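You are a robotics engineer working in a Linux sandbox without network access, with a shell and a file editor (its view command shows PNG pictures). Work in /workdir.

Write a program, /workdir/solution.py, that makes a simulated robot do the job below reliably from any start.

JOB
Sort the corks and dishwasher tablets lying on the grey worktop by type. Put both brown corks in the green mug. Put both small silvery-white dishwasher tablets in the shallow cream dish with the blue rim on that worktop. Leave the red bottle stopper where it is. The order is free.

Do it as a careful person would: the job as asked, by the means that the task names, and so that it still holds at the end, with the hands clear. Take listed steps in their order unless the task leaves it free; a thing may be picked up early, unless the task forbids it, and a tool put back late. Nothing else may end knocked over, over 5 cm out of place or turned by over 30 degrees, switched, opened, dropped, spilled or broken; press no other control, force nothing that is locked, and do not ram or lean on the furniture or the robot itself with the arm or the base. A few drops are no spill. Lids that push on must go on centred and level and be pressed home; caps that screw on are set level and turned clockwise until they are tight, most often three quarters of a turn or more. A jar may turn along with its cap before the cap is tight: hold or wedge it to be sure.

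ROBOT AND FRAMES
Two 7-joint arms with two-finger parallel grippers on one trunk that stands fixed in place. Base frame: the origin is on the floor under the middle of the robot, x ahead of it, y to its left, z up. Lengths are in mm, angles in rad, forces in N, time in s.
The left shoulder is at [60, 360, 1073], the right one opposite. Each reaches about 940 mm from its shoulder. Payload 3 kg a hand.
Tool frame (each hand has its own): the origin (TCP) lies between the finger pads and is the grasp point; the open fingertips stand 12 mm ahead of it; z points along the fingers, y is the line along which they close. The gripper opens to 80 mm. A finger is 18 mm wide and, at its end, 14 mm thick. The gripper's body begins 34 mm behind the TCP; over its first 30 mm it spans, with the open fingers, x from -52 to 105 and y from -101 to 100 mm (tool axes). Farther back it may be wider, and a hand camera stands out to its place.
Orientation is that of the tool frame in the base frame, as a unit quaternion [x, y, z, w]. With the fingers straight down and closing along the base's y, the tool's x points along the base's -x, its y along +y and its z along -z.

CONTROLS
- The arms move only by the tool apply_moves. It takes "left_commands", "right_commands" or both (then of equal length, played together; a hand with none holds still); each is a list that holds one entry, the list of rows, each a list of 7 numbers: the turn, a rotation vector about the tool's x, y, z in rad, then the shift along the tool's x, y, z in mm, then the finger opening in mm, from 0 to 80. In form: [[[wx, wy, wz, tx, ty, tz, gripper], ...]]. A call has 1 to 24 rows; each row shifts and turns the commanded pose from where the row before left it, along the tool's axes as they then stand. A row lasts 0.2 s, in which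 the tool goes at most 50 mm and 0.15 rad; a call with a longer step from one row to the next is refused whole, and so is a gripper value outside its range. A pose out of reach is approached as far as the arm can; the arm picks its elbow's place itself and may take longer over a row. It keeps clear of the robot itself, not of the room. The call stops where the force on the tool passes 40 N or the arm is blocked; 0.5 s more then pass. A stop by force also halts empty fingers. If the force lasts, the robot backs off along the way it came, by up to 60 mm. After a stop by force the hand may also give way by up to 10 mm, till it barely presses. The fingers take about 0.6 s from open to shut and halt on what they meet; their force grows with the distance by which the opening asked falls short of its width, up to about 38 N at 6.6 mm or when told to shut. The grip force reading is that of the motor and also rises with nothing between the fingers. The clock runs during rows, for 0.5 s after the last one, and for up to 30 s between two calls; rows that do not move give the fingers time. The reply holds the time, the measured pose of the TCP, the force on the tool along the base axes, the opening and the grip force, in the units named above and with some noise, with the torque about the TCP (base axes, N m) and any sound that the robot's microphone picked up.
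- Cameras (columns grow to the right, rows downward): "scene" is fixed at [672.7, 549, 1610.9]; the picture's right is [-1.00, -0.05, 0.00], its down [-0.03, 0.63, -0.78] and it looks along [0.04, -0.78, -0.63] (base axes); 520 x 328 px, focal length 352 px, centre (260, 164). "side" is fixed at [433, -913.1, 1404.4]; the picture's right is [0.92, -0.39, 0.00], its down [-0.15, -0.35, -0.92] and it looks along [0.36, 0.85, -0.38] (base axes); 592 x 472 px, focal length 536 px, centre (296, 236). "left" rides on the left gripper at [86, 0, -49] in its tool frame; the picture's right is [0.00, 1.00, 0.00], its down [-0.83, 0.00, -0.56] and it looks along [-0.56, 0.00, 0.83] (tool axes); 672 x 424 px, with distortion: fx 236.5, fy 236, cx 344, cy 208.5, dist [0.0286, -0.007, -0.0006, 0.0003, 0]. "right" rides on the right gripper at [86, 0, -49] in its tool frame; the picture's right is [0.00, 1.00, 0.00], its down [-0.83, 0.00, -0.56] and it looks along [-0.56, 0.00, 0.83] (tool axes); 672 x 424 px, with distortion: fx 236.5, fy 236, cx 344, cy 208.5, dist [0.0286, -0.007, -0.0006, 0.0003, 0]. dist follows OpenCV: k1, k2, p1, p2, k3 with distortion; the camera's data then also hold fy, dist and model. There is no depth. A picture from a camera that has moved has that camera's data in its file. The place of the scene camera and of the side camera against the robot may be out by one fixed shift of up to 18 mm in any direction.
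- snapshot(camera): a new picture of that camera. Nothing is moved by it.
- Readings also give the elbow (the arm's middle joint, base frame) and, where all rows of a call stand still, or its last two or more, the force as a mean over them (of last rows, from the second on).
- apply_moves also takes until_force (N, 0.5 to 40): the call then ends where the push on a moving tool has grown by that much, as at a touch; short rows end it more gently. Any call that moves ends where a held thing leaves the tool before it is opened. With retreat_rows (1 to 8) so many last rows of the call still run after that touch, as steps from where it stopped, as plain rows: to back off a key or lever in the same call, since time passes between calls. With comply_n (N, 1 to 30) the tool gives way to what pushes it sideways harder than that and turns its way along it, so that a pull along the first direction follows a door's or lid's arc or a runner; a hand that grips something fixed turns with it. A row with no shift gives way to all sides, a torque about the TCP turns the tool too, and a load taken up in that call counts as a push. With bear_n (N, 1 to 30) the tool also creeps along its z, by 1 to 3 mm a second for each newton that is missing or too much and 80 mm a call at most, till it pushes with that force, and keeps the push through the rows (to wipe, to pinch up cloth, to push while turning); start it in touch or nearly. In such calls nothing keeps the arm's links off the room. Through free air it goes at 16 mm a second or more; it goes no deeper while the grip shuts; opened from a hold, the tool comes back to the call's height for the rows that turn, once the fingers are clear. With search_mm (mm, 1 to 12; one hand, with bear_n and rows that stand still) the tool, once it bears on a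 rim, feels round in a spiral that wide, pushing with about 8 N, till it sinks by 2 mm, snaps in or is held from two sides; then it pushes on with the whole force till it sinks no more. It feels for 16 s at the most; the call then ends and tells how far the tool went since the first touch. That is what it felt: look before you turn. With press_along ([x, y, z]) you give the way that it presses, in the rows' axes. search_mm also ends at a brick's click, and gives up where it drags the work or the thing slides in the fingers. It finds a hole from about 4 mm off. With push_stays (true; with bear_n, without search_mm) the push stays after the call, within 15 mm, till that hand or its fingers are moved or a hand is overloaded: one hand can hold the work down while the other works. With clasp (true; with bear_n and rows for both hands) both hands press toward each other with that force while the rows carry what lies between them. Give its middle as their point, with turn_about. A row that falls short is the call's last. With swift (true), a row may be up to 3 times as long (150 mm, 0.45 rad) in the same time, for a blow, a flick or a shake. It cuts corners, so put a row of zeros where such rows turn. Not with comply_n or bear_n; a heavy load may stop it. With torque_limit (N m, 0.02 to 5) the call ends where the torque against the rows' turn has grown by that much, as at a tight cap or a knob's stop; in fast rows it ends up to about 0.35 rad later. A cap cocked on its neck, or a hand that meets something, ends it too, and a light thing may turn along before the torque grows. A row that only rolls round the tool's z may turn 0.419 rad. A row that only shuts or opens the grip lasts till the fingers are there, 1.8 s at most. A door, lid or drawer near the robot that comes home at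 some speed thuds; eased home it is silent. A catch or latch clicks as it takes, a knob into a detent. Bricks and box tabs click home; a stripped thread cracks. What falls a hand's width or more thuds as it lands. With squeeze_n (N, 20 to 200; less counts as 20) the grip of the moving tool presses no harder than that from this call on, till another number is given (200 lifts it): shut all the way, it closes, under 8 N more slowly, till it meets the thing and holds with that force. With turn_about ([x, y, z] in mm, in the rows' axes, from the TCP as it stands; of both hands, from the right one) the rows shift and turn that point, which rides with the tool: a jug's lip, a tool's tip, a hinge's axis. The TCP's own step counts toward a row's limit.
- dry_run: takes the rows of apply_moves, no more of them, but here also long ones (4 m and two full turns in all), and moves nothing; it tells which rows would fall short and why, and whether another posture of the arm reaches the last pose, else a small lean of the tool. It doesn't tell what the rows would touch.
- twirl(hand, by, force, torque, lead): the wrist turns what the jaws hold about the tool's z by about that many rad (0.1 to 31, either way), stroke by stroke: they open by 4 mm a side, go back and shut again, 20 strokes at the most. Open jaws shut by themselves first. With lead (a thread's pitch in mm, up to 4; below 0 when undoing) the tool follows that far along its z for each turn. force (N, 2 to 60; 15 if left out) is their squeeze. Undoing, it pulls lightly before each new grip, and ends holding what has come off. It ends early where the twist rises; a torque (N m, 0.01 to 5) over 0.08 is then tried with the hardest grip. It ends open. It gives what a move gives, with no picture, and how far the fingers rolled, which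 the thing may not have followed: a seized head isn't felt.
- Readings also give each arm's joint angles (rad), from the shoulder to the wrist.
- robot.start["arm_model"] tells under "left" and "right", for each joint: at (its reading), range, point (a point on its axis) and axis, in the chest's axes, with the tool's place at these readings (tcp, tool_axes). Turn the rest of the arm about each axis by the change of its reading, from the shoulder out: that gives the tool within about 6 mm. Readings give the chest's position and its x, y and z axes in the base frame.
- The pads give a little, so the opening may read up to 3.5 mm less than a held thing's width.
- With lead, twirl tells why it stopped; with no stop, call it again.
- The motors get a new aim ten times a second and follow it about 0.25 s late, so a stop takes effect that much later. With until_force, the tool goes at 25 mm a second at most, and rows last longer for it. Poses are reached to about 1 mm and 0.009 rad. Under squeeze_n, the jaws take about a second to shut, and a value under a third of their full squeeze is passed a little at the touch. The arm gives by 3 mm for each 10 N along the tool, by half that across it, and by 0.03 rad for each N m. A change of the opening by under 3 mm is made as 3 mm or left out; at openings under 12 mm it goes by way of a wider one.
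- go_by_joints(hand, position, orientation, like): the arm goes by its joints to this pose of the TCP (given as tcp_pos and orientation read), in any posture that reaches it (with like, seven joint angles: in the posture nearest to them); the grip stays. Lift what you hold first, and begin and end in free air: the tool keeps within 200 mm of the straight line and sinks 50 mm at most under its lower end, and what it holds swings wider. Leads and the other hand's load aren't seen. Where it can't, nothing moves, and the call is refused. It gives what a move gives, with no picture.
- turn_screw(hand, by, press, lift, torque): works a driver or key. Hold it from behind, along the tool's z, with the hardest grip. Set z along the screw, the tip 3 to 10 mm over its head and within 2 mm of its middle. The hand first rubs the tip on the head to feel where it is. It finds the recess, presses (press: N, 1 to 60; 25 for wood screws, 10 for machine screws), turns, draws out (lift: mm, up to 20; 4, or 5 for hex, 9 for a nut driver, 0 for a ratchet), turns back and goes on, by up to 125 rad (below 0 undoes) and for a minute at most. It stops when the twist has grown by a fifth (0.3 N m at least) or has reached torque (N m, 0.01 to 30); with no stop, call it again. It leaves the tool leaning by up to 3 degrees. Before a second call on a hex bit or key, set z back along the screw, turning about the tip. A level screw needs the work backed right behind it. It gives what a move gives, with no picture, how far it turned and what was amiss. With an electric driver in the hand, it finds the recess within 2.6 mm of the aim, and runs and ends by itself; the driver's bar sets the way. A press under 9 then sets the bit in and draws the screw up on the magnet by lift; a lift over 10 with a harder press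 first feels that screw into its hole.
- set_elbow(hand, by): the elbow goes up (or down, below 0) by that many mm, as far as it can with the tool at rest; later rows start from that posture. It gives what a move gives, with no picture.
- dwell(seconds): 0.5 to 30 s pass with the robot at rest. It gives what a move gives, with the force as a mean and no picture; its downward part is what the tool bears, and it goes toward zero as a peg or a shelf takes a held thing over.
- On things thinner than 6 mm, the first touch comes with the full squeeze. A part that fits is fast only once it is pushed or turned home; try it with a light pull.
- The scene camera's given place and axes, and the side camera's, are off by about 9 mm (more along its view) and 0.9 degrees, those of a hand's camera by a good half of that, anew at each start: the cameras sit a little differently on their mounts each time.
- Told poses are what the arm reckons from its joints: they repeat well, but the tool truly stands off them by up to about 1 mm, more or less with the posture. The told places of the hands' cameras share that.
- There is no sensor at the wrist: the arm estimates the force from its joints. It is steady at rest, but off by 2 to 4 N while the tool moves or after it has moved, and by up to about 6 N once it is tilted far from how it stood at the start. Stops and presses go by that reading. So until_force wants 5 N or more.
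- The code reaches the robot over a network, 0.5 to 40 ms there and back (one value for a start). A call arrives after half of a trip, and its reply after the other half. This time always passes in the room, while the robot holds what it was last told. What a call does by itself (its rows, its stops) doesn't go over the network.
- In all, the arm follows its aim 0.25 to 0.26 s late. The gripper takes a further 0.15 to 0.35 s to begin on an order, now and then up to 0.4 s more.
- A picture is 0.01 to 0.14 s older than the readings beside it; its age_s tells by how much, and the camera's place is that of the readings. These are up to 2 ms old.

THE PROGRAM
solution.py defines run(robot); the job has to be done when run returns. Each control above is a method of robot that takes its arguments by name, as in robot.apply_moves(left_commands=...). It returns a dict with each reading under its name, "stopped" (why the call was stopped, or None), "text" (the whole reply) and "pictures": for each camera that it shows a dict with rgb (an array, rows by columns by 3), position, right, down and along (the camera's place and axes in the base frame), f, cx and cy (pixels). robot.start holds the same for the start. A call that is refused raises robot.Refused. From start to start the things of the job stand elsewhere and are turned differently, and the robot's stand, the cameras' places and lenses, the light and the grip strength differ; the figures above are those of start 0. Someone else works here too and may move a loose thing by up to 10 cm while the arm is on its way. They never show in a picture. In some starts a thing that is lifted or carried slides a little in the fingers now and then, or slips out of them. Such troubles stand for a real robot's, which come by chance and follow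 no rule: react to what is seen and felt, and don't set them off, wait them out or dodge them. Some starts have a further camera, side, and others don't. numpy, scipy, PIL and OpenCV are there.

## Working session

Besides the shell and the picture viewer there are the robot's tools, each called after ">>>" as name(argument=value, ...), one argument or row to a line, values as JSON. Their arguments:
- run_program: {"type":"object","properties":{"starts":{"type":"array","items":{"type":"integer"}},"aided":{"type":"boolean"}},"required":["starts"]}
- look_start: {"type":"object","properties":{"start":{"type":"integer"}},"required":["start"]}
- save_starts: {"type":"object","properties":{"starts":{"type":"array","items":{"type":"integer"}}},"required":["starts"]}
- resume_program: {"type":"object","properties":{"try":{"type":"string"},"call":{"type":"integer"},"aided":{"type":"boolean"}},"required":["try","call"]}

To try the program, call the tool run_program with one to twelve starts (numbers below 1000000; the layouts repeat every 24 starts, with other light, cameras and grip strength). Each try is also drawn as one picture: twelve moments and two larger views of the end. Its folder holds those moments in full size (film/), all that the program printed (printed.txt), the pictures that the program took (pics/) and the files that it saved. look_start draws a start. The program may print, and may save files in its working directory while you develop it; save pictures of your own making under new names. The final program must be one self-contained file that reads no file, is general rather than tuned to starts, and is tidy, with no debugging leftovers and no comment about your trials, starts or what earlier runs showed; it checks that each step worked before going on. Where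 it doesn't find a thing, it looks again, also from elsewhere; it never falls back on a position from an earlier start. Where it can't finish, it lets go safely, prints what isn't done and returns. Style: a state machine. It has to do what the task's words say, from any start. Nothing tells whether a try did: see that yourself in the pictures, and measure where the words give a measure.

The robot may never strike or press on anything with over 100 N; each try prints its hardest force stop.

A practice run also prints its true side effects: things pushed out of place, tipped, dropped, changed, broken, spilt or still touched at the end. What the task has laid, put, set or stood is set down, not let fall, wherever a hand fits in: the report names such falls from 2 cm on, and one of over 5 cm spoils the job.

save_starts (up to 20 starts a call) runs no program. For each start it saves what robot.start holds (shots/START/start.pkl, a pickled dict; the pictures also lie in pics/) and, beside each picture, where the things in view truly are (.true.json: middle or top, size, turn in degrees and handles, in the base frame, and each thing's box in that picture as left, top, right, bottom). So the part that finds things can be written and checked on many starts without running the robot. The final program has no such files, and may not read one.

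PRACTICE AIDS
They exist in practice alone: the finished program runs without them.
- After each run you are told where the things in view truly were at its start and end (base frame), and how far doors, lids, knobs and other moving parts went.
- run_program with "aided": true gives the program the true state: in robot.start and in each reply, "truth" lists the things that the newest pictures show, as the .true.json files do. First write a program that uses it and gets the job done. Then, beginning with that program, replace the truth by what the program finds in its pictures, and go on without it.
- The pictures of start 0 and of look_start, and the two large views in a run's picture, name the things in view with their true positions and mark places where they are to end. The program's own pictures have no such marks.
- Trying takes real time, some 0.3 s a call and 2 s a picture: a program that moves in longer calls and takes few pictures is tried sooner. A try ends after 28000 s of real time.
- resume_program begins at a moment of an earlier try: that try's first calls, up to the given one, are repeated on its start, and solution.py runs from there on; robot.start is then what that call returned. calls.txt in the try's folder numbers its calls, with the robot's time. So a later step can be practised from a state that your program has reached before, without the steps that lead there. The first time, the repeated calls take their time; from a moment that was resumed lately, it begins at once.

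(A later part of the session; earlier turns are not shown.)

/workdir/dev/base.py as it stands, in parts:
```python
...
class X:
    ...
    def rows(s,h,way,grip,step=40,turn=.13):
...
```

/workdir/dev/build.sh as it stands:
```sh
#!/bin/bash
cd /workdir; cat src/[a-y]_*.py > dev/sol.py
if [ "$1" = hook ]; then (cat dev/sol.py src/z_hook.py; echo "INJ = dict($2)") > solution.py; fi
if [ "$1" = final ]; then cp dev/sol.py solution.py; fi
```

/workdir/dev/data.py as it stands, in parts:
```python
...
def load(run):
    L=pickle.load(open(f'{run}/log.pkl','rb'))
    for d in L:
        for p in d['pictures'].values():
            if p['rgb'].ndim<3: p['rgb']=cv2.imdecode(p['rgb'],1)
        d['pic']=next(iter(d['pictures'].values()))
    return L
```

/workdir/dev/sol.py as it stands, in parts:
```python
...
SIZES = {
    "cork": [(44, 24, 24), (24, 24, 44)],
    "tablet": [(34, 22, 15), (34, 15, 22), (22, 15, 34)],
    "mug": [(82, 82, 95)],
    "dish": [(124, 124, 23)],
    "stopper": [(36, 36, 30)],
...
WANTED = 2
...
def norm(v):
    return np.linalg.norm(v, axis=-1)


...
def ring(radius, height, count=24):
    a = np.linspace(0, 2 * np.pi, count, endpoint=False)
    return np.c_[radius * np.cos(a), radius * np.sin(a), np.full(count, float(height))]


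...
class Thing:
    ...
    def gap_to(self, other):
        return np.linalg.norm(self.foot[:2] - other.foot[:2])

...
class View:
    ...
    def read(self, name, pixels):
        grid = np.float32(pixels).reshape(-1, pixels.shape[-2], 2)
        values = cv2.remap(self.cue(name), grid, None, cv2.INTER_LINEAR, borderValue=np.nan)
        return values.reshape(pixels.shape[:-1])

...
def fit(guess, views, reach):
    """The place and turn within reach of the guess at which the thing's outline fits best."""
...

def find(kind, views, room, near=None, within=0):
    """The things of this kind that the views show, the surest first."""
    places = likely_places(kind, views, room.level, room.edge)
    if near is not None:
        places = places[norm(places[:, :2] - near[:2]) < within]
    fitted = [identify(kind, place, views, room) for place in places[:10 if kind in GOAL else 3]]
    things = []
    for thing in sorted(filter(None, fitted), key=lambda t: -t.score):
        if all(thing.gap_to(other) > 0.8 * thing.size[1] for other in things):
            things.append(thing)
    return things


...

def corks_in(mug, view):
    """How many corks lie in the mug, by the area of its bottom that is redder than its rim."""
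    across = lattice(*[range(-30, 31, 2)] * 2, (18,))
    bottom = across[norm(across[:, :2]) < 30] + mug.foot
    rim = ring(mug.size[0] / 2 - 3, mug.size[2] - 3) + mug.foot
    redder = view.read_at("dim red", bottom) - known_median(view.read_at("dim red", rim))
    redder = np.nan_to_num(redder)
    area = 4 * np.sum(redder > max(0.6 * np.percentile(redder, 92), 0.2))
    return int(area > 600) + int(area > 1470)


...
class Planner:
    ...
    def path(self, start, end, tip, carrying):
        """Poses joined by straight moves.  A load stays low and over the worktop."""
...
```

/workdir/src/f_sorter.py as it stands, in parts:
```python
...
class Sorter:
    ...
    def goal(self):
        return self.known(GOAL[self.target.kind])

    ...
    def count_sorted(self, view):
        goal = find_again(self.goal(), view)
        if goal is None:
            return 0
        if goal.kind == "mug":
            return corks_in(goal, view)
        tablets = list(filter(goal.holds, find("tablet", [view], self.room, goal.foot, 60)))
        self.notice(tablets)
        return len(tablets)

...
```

View /workdir/out/m.png

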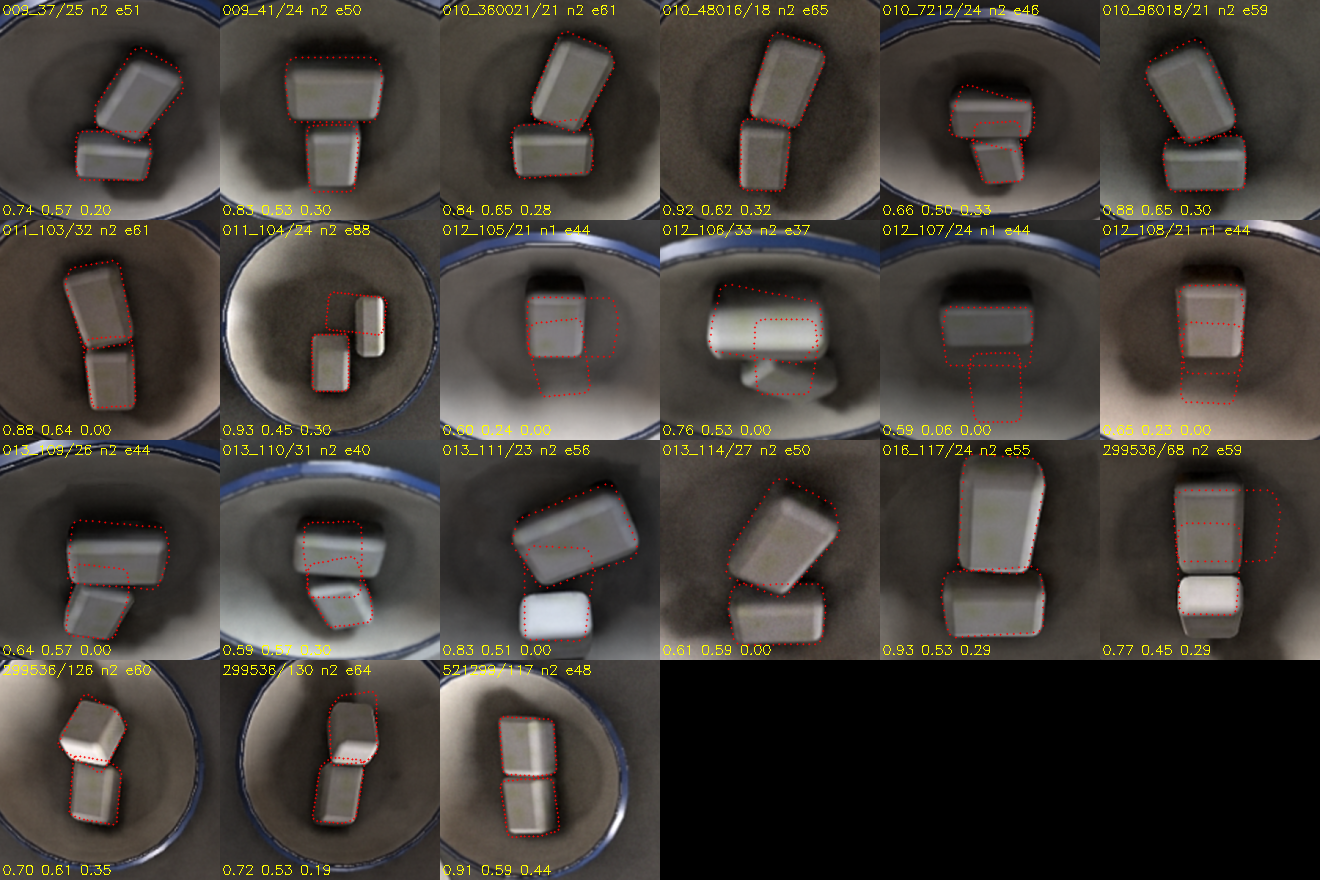

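```bash
cd /workdir; python - <<'E'
def sub(f,a,b):
    s=open(f).read(); assert s.count(a)==1,(f,a,s.count(a)); open(f,'w').write(s.replace(a,b))
f='src/b_see.py'
sub(f,'''def find(kind, views, room, near=None, within=0):''','''def distinct(fitted):
    """The fits that do not overlap a better one, the surest first."""
    things = []
    for thing in sorted(fitted, key=lambda t: -t.score):
        if all(thing.gap_to(other) > 0.8 * max(thing.size[1], other.size[1]) for other in things):
            things.append(thing)
    return things


def find(kind, views, room, near=None, within=0):''')
sub(f,'''    things = []
    for thing in sorted(filter(None, fitted), key=lambda t: -t.score):
        if all(thing.gap_to(other) > 0.8 * thing.size[1] for other in things):
            things.append(thing)
    return things
''','''    return distinct(filter(None, fitted))
''')
sub(f,'''def corks_in(mug, view):''','''def tablets_in(dish, view, level, least_score):
    """The tablets in the dish.  They may touch each other, so all of its bottom is tried."""
    places = np.r_[ring(22, 3, 8), ring(0, 3, 1)] + np.r_[dish.foot[:2], level]
    fitted = [fit(Thing("tablet", size, place), [view], 12)
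              for place in places for size in SIZES["tablet"][:2]]
    return distinct(thing for thing in fitted if thing.score > least_score)[:WANTED]


def corks_in(mug, view):''')
E
bash dev/build.sh none
cat > dev/t19.py <<'E'
import sys,pickle; sys.path.insert(0,'dev')
from common import *
D=pickle.load(open('out/dishviews.pkl','rb')); rows=[]
import sol; sol.WANTED=5
for run,i,n,v,m,cs,lv in D:
    c=tablets_in(m,v,lv,0); sc=[t.score for t in c]+[0,0,0]; el=np.degrees(np.arctan2(v.place[2]-lv,norm(v.place[:2]-m.foot[:2])))
    good=[t for t in c if t.score>0.76]
    err=max([min(norm(t.foot[:2]-np.array(x[:2])) for x in cs) for t in good]+[0]) if cs else 0
    rows.append((min(sc[:n]+[1]),sc[n],el,err,len(good)==n))
    if sc[n]>0.45 or (el>70 and n and sc[n-1]<0.76) or err>4: print(run,i,n,'el',int(el),np.round(sc[:3],2).tolist(),[t.size[2] for t in c[:3]],'err %.0f'%err)
R=np.array(rows); print(np.percentile(R,[0,5,50,95,100],axis=0).round(2).tolist(),R[:,4].mean(),(R[:,2]>70).sum())
E
python dev/t19.py
```

```text
008_3 24 2 el 88 [0.88, 0.77, 0.48] [15, 15, 22] err 3
010_48016 18 2 el 64 [0.92, 0.62, 0.49] [15, 15, 22] err 0
011_101 25 2 el 55 [0.82, 0.78, 0.31] [15, 15, 15] err 8
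011_103 32 2 el 61 [0.88, 0.64, 0.48] [15, 15, 22] err 1
011_103 33 2 el 88 [0.93, 0.92, 0.46] [15, 15, 22] err 1
012_105 21 1 el 43 [0.64, 0.58, 0.37] [22, 22, 22] err 0
012_106 34 2 el 87 [0.91, 0.88, 0.52] [15, 22, 22] err 1
013_110 31 2 el 40 [0.59, 0.57, 0.49] [15, 15, 22] err 0
013_112 18 2 el 55 [0.82, 0.73, 0.23] [15, 15, 15] err 7
016_118 15 1 el 42 [0.9, 0.49, 0.3] [15, 22, 22] err 0
016_118 23 2 el 41 [0.86, 0.73, 0.26] [15, 15, 22] err 8
299536 68 2 el 59 [0.77, 0.45, 0.35] [15, 15, 22] err 14
299536 126 2 el 60 [0.72, 0.61, 0.58] [22, 15, 22] err 0
[[0.45, 0.0, 36.83, 0.0, 0.0], [0.56, 0.0, 43.99, 0.0, 0.0], [0.9, 0.33, 64.8, 0.42, 1.0], [0.93, 0.48, 88.83, 2.92, 1.0], [1.0, 0.58, 89.6, 13.67, 1.0]] 0.7401574803149606 55
```

```bash
cd /workdir; python - <<'E'
def sub(f,a,b):
    s=open(f).read(); assert s.count(a)==1,(f,a,s.count(a)); open(f,'w').write(s.replace(a,b))
f='src/b_see.py'
sub(f,'def tablets_in(dish, view, level, least_score):','def tablets_in(dish, view, level):')
sub(f,'if thing.score > least_score)','if thing.score > 0.68)')
f='src/f_sorter.py'
sub(f,'''        tablets = list(filter(goal.holds, find("tablet", [view], self.room, goal.foot, 60)))
''','''        tablets = tablets_in(goal, view, self.room.level)
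''')
E
bash dev/build.sh none
cat > dev/t19.py <<'E'
import sys,pickle,collections; sys.path.insert(0,'dev')
from common import *
D=pickle.load(open('out/dishviews.pkl','rb')); C=collections.Counter(); lo=[];e1=[]
for run,i,n,v,m,cs,lv in D:
    c=tablets_in(m,v,lv); el=np.degrees(np.arctan2(v.place[2]-lv,norm(v.place[:2]-m.foot[:2])))
    C[('plumb' if el>75 else 'low',n,len(c))]+=1
    if el>75 and c: lo.append(round(float(c[-1].score),2))
    if n==1 and cs and c: e1.append(round(float(norm(c[0].foot[:2]-np.array(cs[0][:2]))),1))
print(sorted(C.items())); print(sorted(lo)[:6], sorted(e1)[-6:])
E
python dev/t19.py
```

```text
[(('low', 1, 0), 4), (('low', 1, 1), 35), (('low', 2, 0), 4), (('low', 2, 1), 13), (('low', 2, 2), 20), (('plumb', 0, 0), 2), (('plumb', 1, 1), 16), (('plumb', 2, 2), 33)]
[0.77, 0.77, 0.86, 0.86, 0.87, 0.88] [1.7, 1.9, 2.1, 2.2, 2.5, 2.6]
```

```bash
cd /workdir; bash dev/build.sh final; awk 'length>100{print FILENAME": "FNR}' solution.py; python -c "import solution"
```

```text
(no output)
```

>>> run_program(
  starts=[299536,521299],
)

```text
start 299536: the program ran to its end; ended at 188 s after 98 calls; force stops 0; side effects: none; picture: runs/019_start299536/film.png
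truly, at the start (base frame, mm): cork middle [638.0, -200.0, 902.0], turned -90.0 degrees; mug middle [956.0, -423.0, 942.0], turned -70.0 degrees; cork middle [728.0, -380.0, 902.0], turned -90.0 degrees; dishwasher detergent tablet middle [693.0, -93.0, 897.0], turned -10.0 degrees; dishwasher tablet dish middle [730.0, 20.0, 902.0], turned -90.0 degrees; dishwasher detergent tablet middle [721.0, -311.0, 897.0], turned -102.0 degrees; bottle stopper middle [912.0, -307.0, 909.0], turned 147.0 degrees
truly, at the end (base frame, mm): cork middle [960.0, -395.0, 912.0], turned -122.0 degrees; mug middle [956.0, -423.0, 942.0], turned -70.0 degrees; cork middle [951.0, -423.0, 920.0], turned -8.0 degrees; dishwasher detergent tablet middle [710.0, 24.0, 901.0], turned -10.0 degrees; dishwasher tablet dish middle [730.0, 20.0, 902.0], turned -90.0 degrees; dishwasher detergent tablet middle [745.0, 17.0, 901.0], turned 170.0 degrees; bottle stopper middle [912.0, -307.0, 909.0], turned 147.0 degrees; kitchen roll middle [850.0, -215.0, 1002.0], turned -90.0 degrees; tea towel middle [796.0, -557.0, 1126.0], its own corners [[759.0, -603.0, 891.0], [701.0, -603.0, 951.0], [793.0, -553.0, 1495.0], [761.0, -491.0, 1111.0]], 8% lying open
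truly, parts that move: lamp button slides from 0 (shut) to 4 (open) mm: -0 at the start, -0 to -0 on the way, -0 at the end; cutlery drawer slides from 0 (shut) to 359 (open) mm: 0 at the start, 0 to 0 on the way, 0 at the end; utensil drawer slides from 0 (shut) to 359 (open) mm: 0 at the start, 0 to 0 on the way, 0 at the end; oven temperature dial turns from 0 (shut) to 260 (open) degrees: 0 at the start, 0 to 0 on the way, 0 at the end

start 521299: the program ran to its end; ended at 176 s after 94 calls; force stops 0; side effects: none; picture: runs/019_start521299/film.png
truly, at the start (base frame, mm): cork middle [638.0, -150.0, 902.0], turned -90.0 degrees; mug middle [956.0, -373.0, 942.0], turned -70.0 degrees; cork middle [728.0, -330.0, 902.0], turned -90.0 degrees; dishwasher detergent tablet middle [715.0, -26.0, 897.0], turned 163.0 degrees; dishwasher tablet dish middle [709.0, 91.0, 902.0], turned 152.0 degrees; dishwasher detergent tablet middle [657.0, -229.0, 897.0], turned -98.0 degrees; bottle stopper middle [909.0, -248.0, 909.0], turned -96.0 degrees; tea towel middle [796.0, -507.0, 1126.0], its own corners [[759.0, -553.0, 891.0], [701.0, -553.0, 951.0], [793.0, -503.0, 1495.0], [761.0, -441.0, 1111.0]], 8% lying open
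truly, at the end (base frame, mm): cork middle [956.0, -360.0, 912.0], turned -104.0 degrees; mug middle [956.0, -373.0, 942.0], turned -70.0 degrees; cork middle [947.0, -372.0, 931.0], turned -99.0 degrees; dishwasher detergent tablet middle [691.0, 96.0, 901.0], turned 162.0 degrees; dishwasher tablet dish middle [709.0, 91.0, 902.0], turned 152.0 degrees; dishwasher detergent tablet middle [728.0, 86.0, 901.0], turned 163.0 degrees; bottle stopper middle [909.0, -248.0, 909.0], turned -96.0 degrees; tea towel middle [796.0, -507.0, 1126.0], its own corners [[759.0, -553.0, 891.0], [701.0, -553.0, 951.0], [793.0, -503.0, 1495.0], [761.0, -441.0, 1111.0]], 8% lying open; kitchen roll middle [850.0, -165.0, 1002.0], turned -90.0 degrees
truly, parts that move: lamp button slides from 0 (shut) to 4 (open) mm: -0 at the start, -0 to -0 on the way, -0 at the end; cutlery drawer slides from 0 (shut) to 359 (open) mm: 0 at the start, 0 to 0 on the way, 0 at the end; utensil drawer slides from 0 (shut) to 359 (open) mm: 0 at the start, 0 to 0 on the way, 0 at the end; oven temperature dial turns from 0 (shut) to 260 (open) degrees: 0 at the start, 0 to 0 on the way, 0 at the end
```

```bash
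cd /workdir; bash dev/build.sh hook "hover=0.25, shift=0.3, goal=0.3, drop=0.012, most=2"
```

```text
(no output)
```

>>> run_program(
  starts=[121,122,126,129,136],
  aided=true,
)

```text
start 121: the program ran to its end; ended at 254 s after 134 calls; force stops 0; side effects: dishwasher detergent tablet was let fall 4 cm into its place; picture: runs/020_start121/film.png
truly, at the start (base frame, mm): cork middle [638.0, -150.0, 902.0], turned -90.0 degrees; mug middle [956.0, -373.0, 942.0], turned -70.0 degrees; cork middle [728.0, -330.0, 902.0], turned -90.0 degrees; dishwasher detergent tablet middle [688.0, -86.0, 897.0], turned 110.0 degrees; dishwasher tablet dish middle [662.0, 54.0, 902.0], turned -136.0 degrees; dishwasher detergent tablet middle [789.0, -280.0, 897.0], turned 138.0 degrees; bottle stopper middle [915.0, -261.0, 909.0], turned 144.0 degrees; tea towel middle [796.0, -507.0, 1126.0], its own corners [[759.0, -553.0, 891.0], [701.0, -553.0, 951.0], [793.0, -503.0, 1495.0], [761.0, -441.0, 1111.0]], 8% lying open
truly, at the end (base frame, mm): cork middle [961.0, -355.0, 935.0], turned -106.0 degrees; mug middle [956.0, -373.0, 942.0], turned -70.0 degrees; cork middle [960.0, -357.0, 912.0], turned -105.0 degrees; dishwasher detergent tablet middle [661.0, 42.0, 901.0], turned 130.0 degrees; dishwasher tablet dish middle [662.0, 54.0, 902.0], turned -136.0 degrees; dishwasher detergent tablet middle [676.0, 66.0, 901.0], turned 116.0 degrees; bottle stopper middle [915.0, -261.0, 909.0], turned 144.0 degrees; tea towel middle [796.0, -507.0, 1126.0], its own corners [[759.0, -553.0, 891.0], [701.0, -553.0, 951.0], [793.0, -503.0, 1495.0], [761.0, -441.0, 1111.0]], 8% lying open; kitchen roll middle [850.0, -165.0, 1002.0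], turned -90.0 degrees
truly, parts that move: lamp button slides from 0 (shut) to 4 (open) mm: -0 at the start, -0 to -0 on the way, -0 at the end; cutlery drawer slides from 0 (shut) to 359 (open) mm: 0 at the start, 0 to 0 on the way, 0 at the end; utensil drawer slides from 0 (shut) to 359 (open) mm: 0 at the start, 0 to 0 on the way, 0 at the end; oven temperature dial turns from 0 (shut) to 260 (open) degrees: 0 at the start, 0 to 0 on the way, 0 at the end
The cork slipped out of the fingers.
The tablet slipped out of the fingers.
SUR ch !cork[-15 -35] ap ch ap gr ca !drop[ 781 -317 1018] REC ch !tablet[ 2 58] ap ch ap gr ca re !drop[668  34 945] REC ch ch !cork[-21  36] ap ch ap gr !mug[  0 -51] ca ca SEA ca re ch ch !tablet[-42 -30] ap ch ap gr ca re ch ch ap gr ca re ch ch re ch re

start 122: the program ran to its end; ended at 212 s after 114 calls; force stops 0; side effects: dishwasher detergent tablet was let fall 3 cm into its place; picture: runs/020_start122/film.png
truly, at the start (base frame, mm): cork middle [638.0, -200.0, 902.0], turned -90.0 degrees; mug middle [956.0, -423.0, 942.0], turned -70.0 degrees; cork middle [728.0, -380.0, 902.0], turned -90.0 degrees; dishwasher detergent tablet middle [729.0, -181.0, 897.0], turned -142.0 degrees; dishwasher tablet dish middle [711.0, 8.0, 902.0], turned 151.0 degrees; dishwasher detergent tablet middle [663.0, -321.0, 897.0], turned -63.0 degrees; bottle stopper middle [937.0, -301.0, 909.0], turned 105.0 degrees; tea towel middle [796.0, -557.0, 1126.0], its own corners [[759.0, -603.0, 891.0], [701.0, -603.0, 951.0], [793.0, -553.0, 1495.0], [761.0, -491.0, 1111.0]], 8% lying open
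truly, at the end (base frame, mm): cork middle [961.0, -402.0, 912.0], turned -116.0 degrees; mug middle [956.0, -423.0, 942.0], turned -70.0 degrees; cork middle [954.0, -423.0, 922.0], turned -14.0 degrees; dishwasher detergent tablet middle [726.0, 10.0, 901.0], turned -82.0 degrees; dishwasher tablet dish middle [711.0, 8.0, 902.0], turned 151.0 degrees; dishwasher detergent tablet middle [703.0, 1.0, 905.0], turned -81.0 degrees; bottle stopper middle [937.0, -301.0, 909.0], turned 105.0 degrees; kitchen roll middle [850.0, -215.0, 1002.0], turned -90.0 degrees; tea towel middle [796.0, -557.0, 1126.0], its own corners [[759.0, -603.0, 891.0], [701.0, -603.0, 951.0], [793.0, -553.0, 1495.0], [761.0, -491.0, 1111.0]], 8% lying open
truly, parts that move: lamp button slides from 0 (shut) to 4 (open) mm: -0 at the start, -0 to -0 on the way, -0 at the end; cutlery drawer slides from 0 (shut) to 359 (open) mm: 0 at the start, 0 to 0 on the way, 0 at the end; utensil drawer slides from 0 (shut) to 359 (open) mm: 0 at the start, 0 to 0 on the way, 0 at the end; oven temperature dial turns from 0 (shut) to 260 (open) degrees: 0 at the start, 0 to 0 on the way, 0 at the end
The tablet slipped out of the fingers.
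The cork slipped out of the fingers.
The cork slipped out of the fingers.
SUR ch ap gr !dish[-39   3] ca ca re !drop[698  23 946] REC ch ch ap gr ca re ch ch ap gr ca !drop[ 777 -383 1016] REC ch ap gr ca !drop[ 920 -399 1036] REC ch ch ap gr ca re ch ch re ch re

start 126: the program ran to its end; ended at 219 s after 117 calls; force stops 0; side effects: none; picture: runs/020_start126/film.png
truly, at the start (base frame, mm): cork middle [638.0, -200.0, 902.0], turned -90.0 degrees; mug middle [956.0, -423.0, 942.0], turned -70.0 degrees; cork middle [728.0, -380.0, 902.0], turned -90.0 degrees; dishwasher detergent tablet middle [802.0, -95.0, 897.0], turned -78.0 degrees; dishwasher tablet dish middle [701.0, 7.0, 902.0], turned 83.0 degrees; dishwasher detergent tablet middle [778.0, -229.0, 897.0], turned -56.0 degrees; bottle stopper middle [925.0, -300.0, 909.0], turned -90.0 degrees; tea towel middle [796.0, -557.0, 1126.0], its own corners [[759.0, -603.0, 891.0], [701.0, -603.0, 951.0], [793.0, -553.0, 1495.0], [761.0, -491.0, 1111.0]], 8% lying open
truly, at the end (base frame, mm): cork middle [935.0, -401.0, 912.0], turned 164.0 degrees; mug middle [956.0, -423.0, 942.0], turned -70.0 degrees; cork middle [962.0, -412.0, 922.0], turned -139.0 degrees; dishwasher detergent tablet middle [720.0, 1.0, 901.0], turned -90.0 degrees; dishwasher tablet dish middle [701.0, 7.0, 902.0], turned 83.0 degrees; dishwasher detergent tablet middle [689.0, 11.0, 901.0], turned -30.0 degrees; bottle stopper middle [925.0, -300.0, 909.0], turned -90.0 degrees; kitchen roll middle [850.0, -215.0, 1002.0], turned -90.0 degrees; tea towel middle [796.0, -557.0, 1126.0], its own corners [[759.0, -603.0, 891.0], [701.0, -603.0, 951.0], [793.0, -553.0, 1495.0], [761.0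, -491.0, 1111.0]], 8% lying open
truly, parts that move: lamp button slides from 0 (shut) to 4 (open) mm: -0 at the start, -0 to -0 on the way, -0 at the end; cutlery drawer slides from 0 (shut) to 359 (open) mm: 0 at the start, 0 to 0 on the way, 0 at the end; utensil drawer slides from 0 (shut) to 359 (open) mm: 0 at the start, 0 to 0 on the way, 0 at the end; oven temperature dial turns from 0 (shut) to 260 (open) degrees: 0 at the start, 0 to 0 on the way, 0 at the end
The cork slipped out of the fingers.
The cork slipped out of the fingers.
SUR ch ap gr ca !drop[ 754 -345  997] REC ch ap gr ca re ch ch !cork[40 21] ap ch ap gr ca re ch ch ap gr ca re !drop[ 937 -406 1032] REC ch ch ap gr !dish[-70  48] ca ca re ch ch re ch re

start 129: the program ran to its end; ended at 282 s after 142 calls; force stops 0; side effects: none; picture: runs/020_start129/film.png
truly, at the start (base frame, mm): cork middle [688.0, -150.0, 902.0], turned -90.0 degrees; mug middle [1006.0, -373.0, 942.0], turned -70.0 degrees; cork middle [778.0, -330.0, 902.0], turned -90.0 degrees; dishwasher detergent tablet middle [796.0, -52.0, 897.0], turned -8.0 degrees; dishwasher tablet dish middle [750.0, 80.0, 902.0], turned -43.0 degrees; dishwasher detergent tablet middle [814.0, -274.0, 897.0], turned 42.0 degrees; bottle stopper middle [975.0, -250.0, 909.0], turned -90.0 degrees; battery table lamp middle [959.0, 75.0, 1036.0], turned -90.0 degrees; lamp button middle [915.0, 75.0, 908.0], slid to -0.0 (shut 0.0, open 4.0); kitchen roll middle [900.0, -165.0, 1002.0], turned -90.0 degrees
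truly, at the end (base frame, mm): cork middle [1002.0, -371.0, 912.0], turned -81.0 degrees; mug middle [1006.0, -373.0, 942.0], turned -70.0 degrees; cork middle [1003.0, -347.0, 912.0], turned 99.0 degrees; dishwasher detergent tablet middle [732.0, 72.0, 901.0], turned 25.0 degrees; dishwasher tablet dish middle [749.0, 80.0, 902.0], turned -43.0 degrees; dishwasher detergent tablet middle [766.0, 85.0, 901.0], turned -161.0 degrees; bottle stopper middle [975.0, -250.0, 909.0], turned -90.0 degrees; tea towel middle [846.0, -507.0, 1126.0], its own corners [[809.0, -553.0, 891.0], [751.0, -553.0, 951.0], [843.0, -503.0, 1495.0], [811.0, -441.0, 1111.0]], 8% lying open; kitchen roll middle [900.0, -165.0, 1002.0], turned -90.0 degrees
truly, parts that move: lamp button slides from 0 (shut) to 4 (open) mm: -0 at the start, -0 to -0 on the way, -0 at the end; utensil drawer slides from 0 (shut) to 359 (open) mm: 0 at the start, 0 to 0 on the way, 0 at the end; cutlery drawer slides from 0 (shut) to 359 (open) mm: 0 at the start, 0 to 0 on the way, 0 at the end; oven temperature dial turns from 0 (shut) to 260 (open) degrees: 0 at the start, 0 to 0 on the way, 0 at the end
The cork slipped out of the fingers.
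The tablet slipped out of the fingers.
The cork slipped out of the fingers.
SUR ch ap gr !mug[-62 -30] ca !drop[ 777 -325 1018] REC ch ap gr !dish[ 9 67] ca ca re ch ch ap gr ca !drop[ 777 -182  947] REC ch ap gr ca re ch ch !cork[47 10] ap ch ap gr ca ca re ch ch ap gr ca re !drop[ 983 -349 1033] REC ch ch re ch re

start 136: the program ran to its end; ended at 259 s after 125 calls; force stops 0; side effects: none; picture: runs/020_start136/film.png
truly, at the start (base frame, mm): cork middle [638.0, -200.0, 902.0], turned -90.0 degrees; mug middle [956.0, -423.0, 942.0], turned -70.0 degrees; cork middle [728.0, -380.0, 902.0], turned -90.0 degrees; dishwasher detergent tablet middle [693.0, -93.0, 897.0], turned -10.0 degrees; dishwasher tablet dish middle [730.0, 20.0, 902.0], turned -90.0 degrees; dishwasher detergent tablet middle [721.0, -311.0, 897.0], turned -102.0 degrees; bottle stopper middle [912.0, -307.0, 909.0], turned 147.0 degrees; tea towel middle [796.0, -557.0, 1126.0], its own corners [[759.0, -603.0, 891.0], [701.0, -603.0, 951.0], [793.0, -553.0, 1495.0], [761.0, -491.0, 1111.0]], 8% lying open
truly, at the end (base frame, mm): cork middle [955.0, -389.0, 912.0], turned -106.0 degrees; mug middle [956.0, -423.0, 942.0], turned -70.0 degrees; cork middle [956.0, -414.0, 912.0], turned -104.0 degrees; dishwasher detergent tablet middle [713.0, 22.0, 901.0], turned -5.0 degrees; dishwasher tablet dish middle [730.0, 20.0, 902.0], turned -90.0 degrees; dishwasher detergent tablet middle [746.0, 2.0, 909.0], turned 133.0 degrees; bottle stopper middle [912.0, -307.0, 909.0], turned 147.0 degrees; kitchen roll middle [850.0, -215.0, 1002.0], turned -90.0 degrees; tea towel middle [796.0, -557.0, 1126.0], its own corners [[759.0, -603.0, 891.0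], [701.0, -603.0, 951.0], [793.0, -553.0, 1495.0], [761.0, -491.0, 1111.0]], 8% lying open
truly, parts that move: lamp button slides from 0 (shut) to 4 (open) mm: -0 at the start, -0 to -0 on the way, -0 at the end; cutlery drawer slides from 0 (shut) to 359 (open) mm: 0 at the start, 0 to 0 on the way, 0 at the end; utensil drawer slides from 0 (shut) to 359 (open) mm: 0 at the start, 0 to 0 on the way, 0 at the end; oven temperature dial turns from 0 (shut) to 260 (open) degrees: 0 at the start, 0 to 0 on the way, 0 at the end
The tablet slipped out of the fingers.
The cork slipped out of the fingers.
SUR ch ap gr ca re ch ch ap gr !dish[-39 -73] ca !drop[ 678 -167  946] REC ch ap gr ca !drop[ 767 -356 1010] REC ch !tablet[65 -5] ap ch ap gr ca re ch ch ap gr ca re ch ch ap gr ca re ch ch re ch re
```

```bash
cd /workdir; bash dev/build.sh final; grep -c "INJ\|pickle\|truth" solution.py; md5sum solution.py; tail -5 solution.py
```

```text
0
47aa845f994611ab3f7162f4916c090e  solution.py
        return State.END


def run(robot):
    Sorter(robot).run()
```

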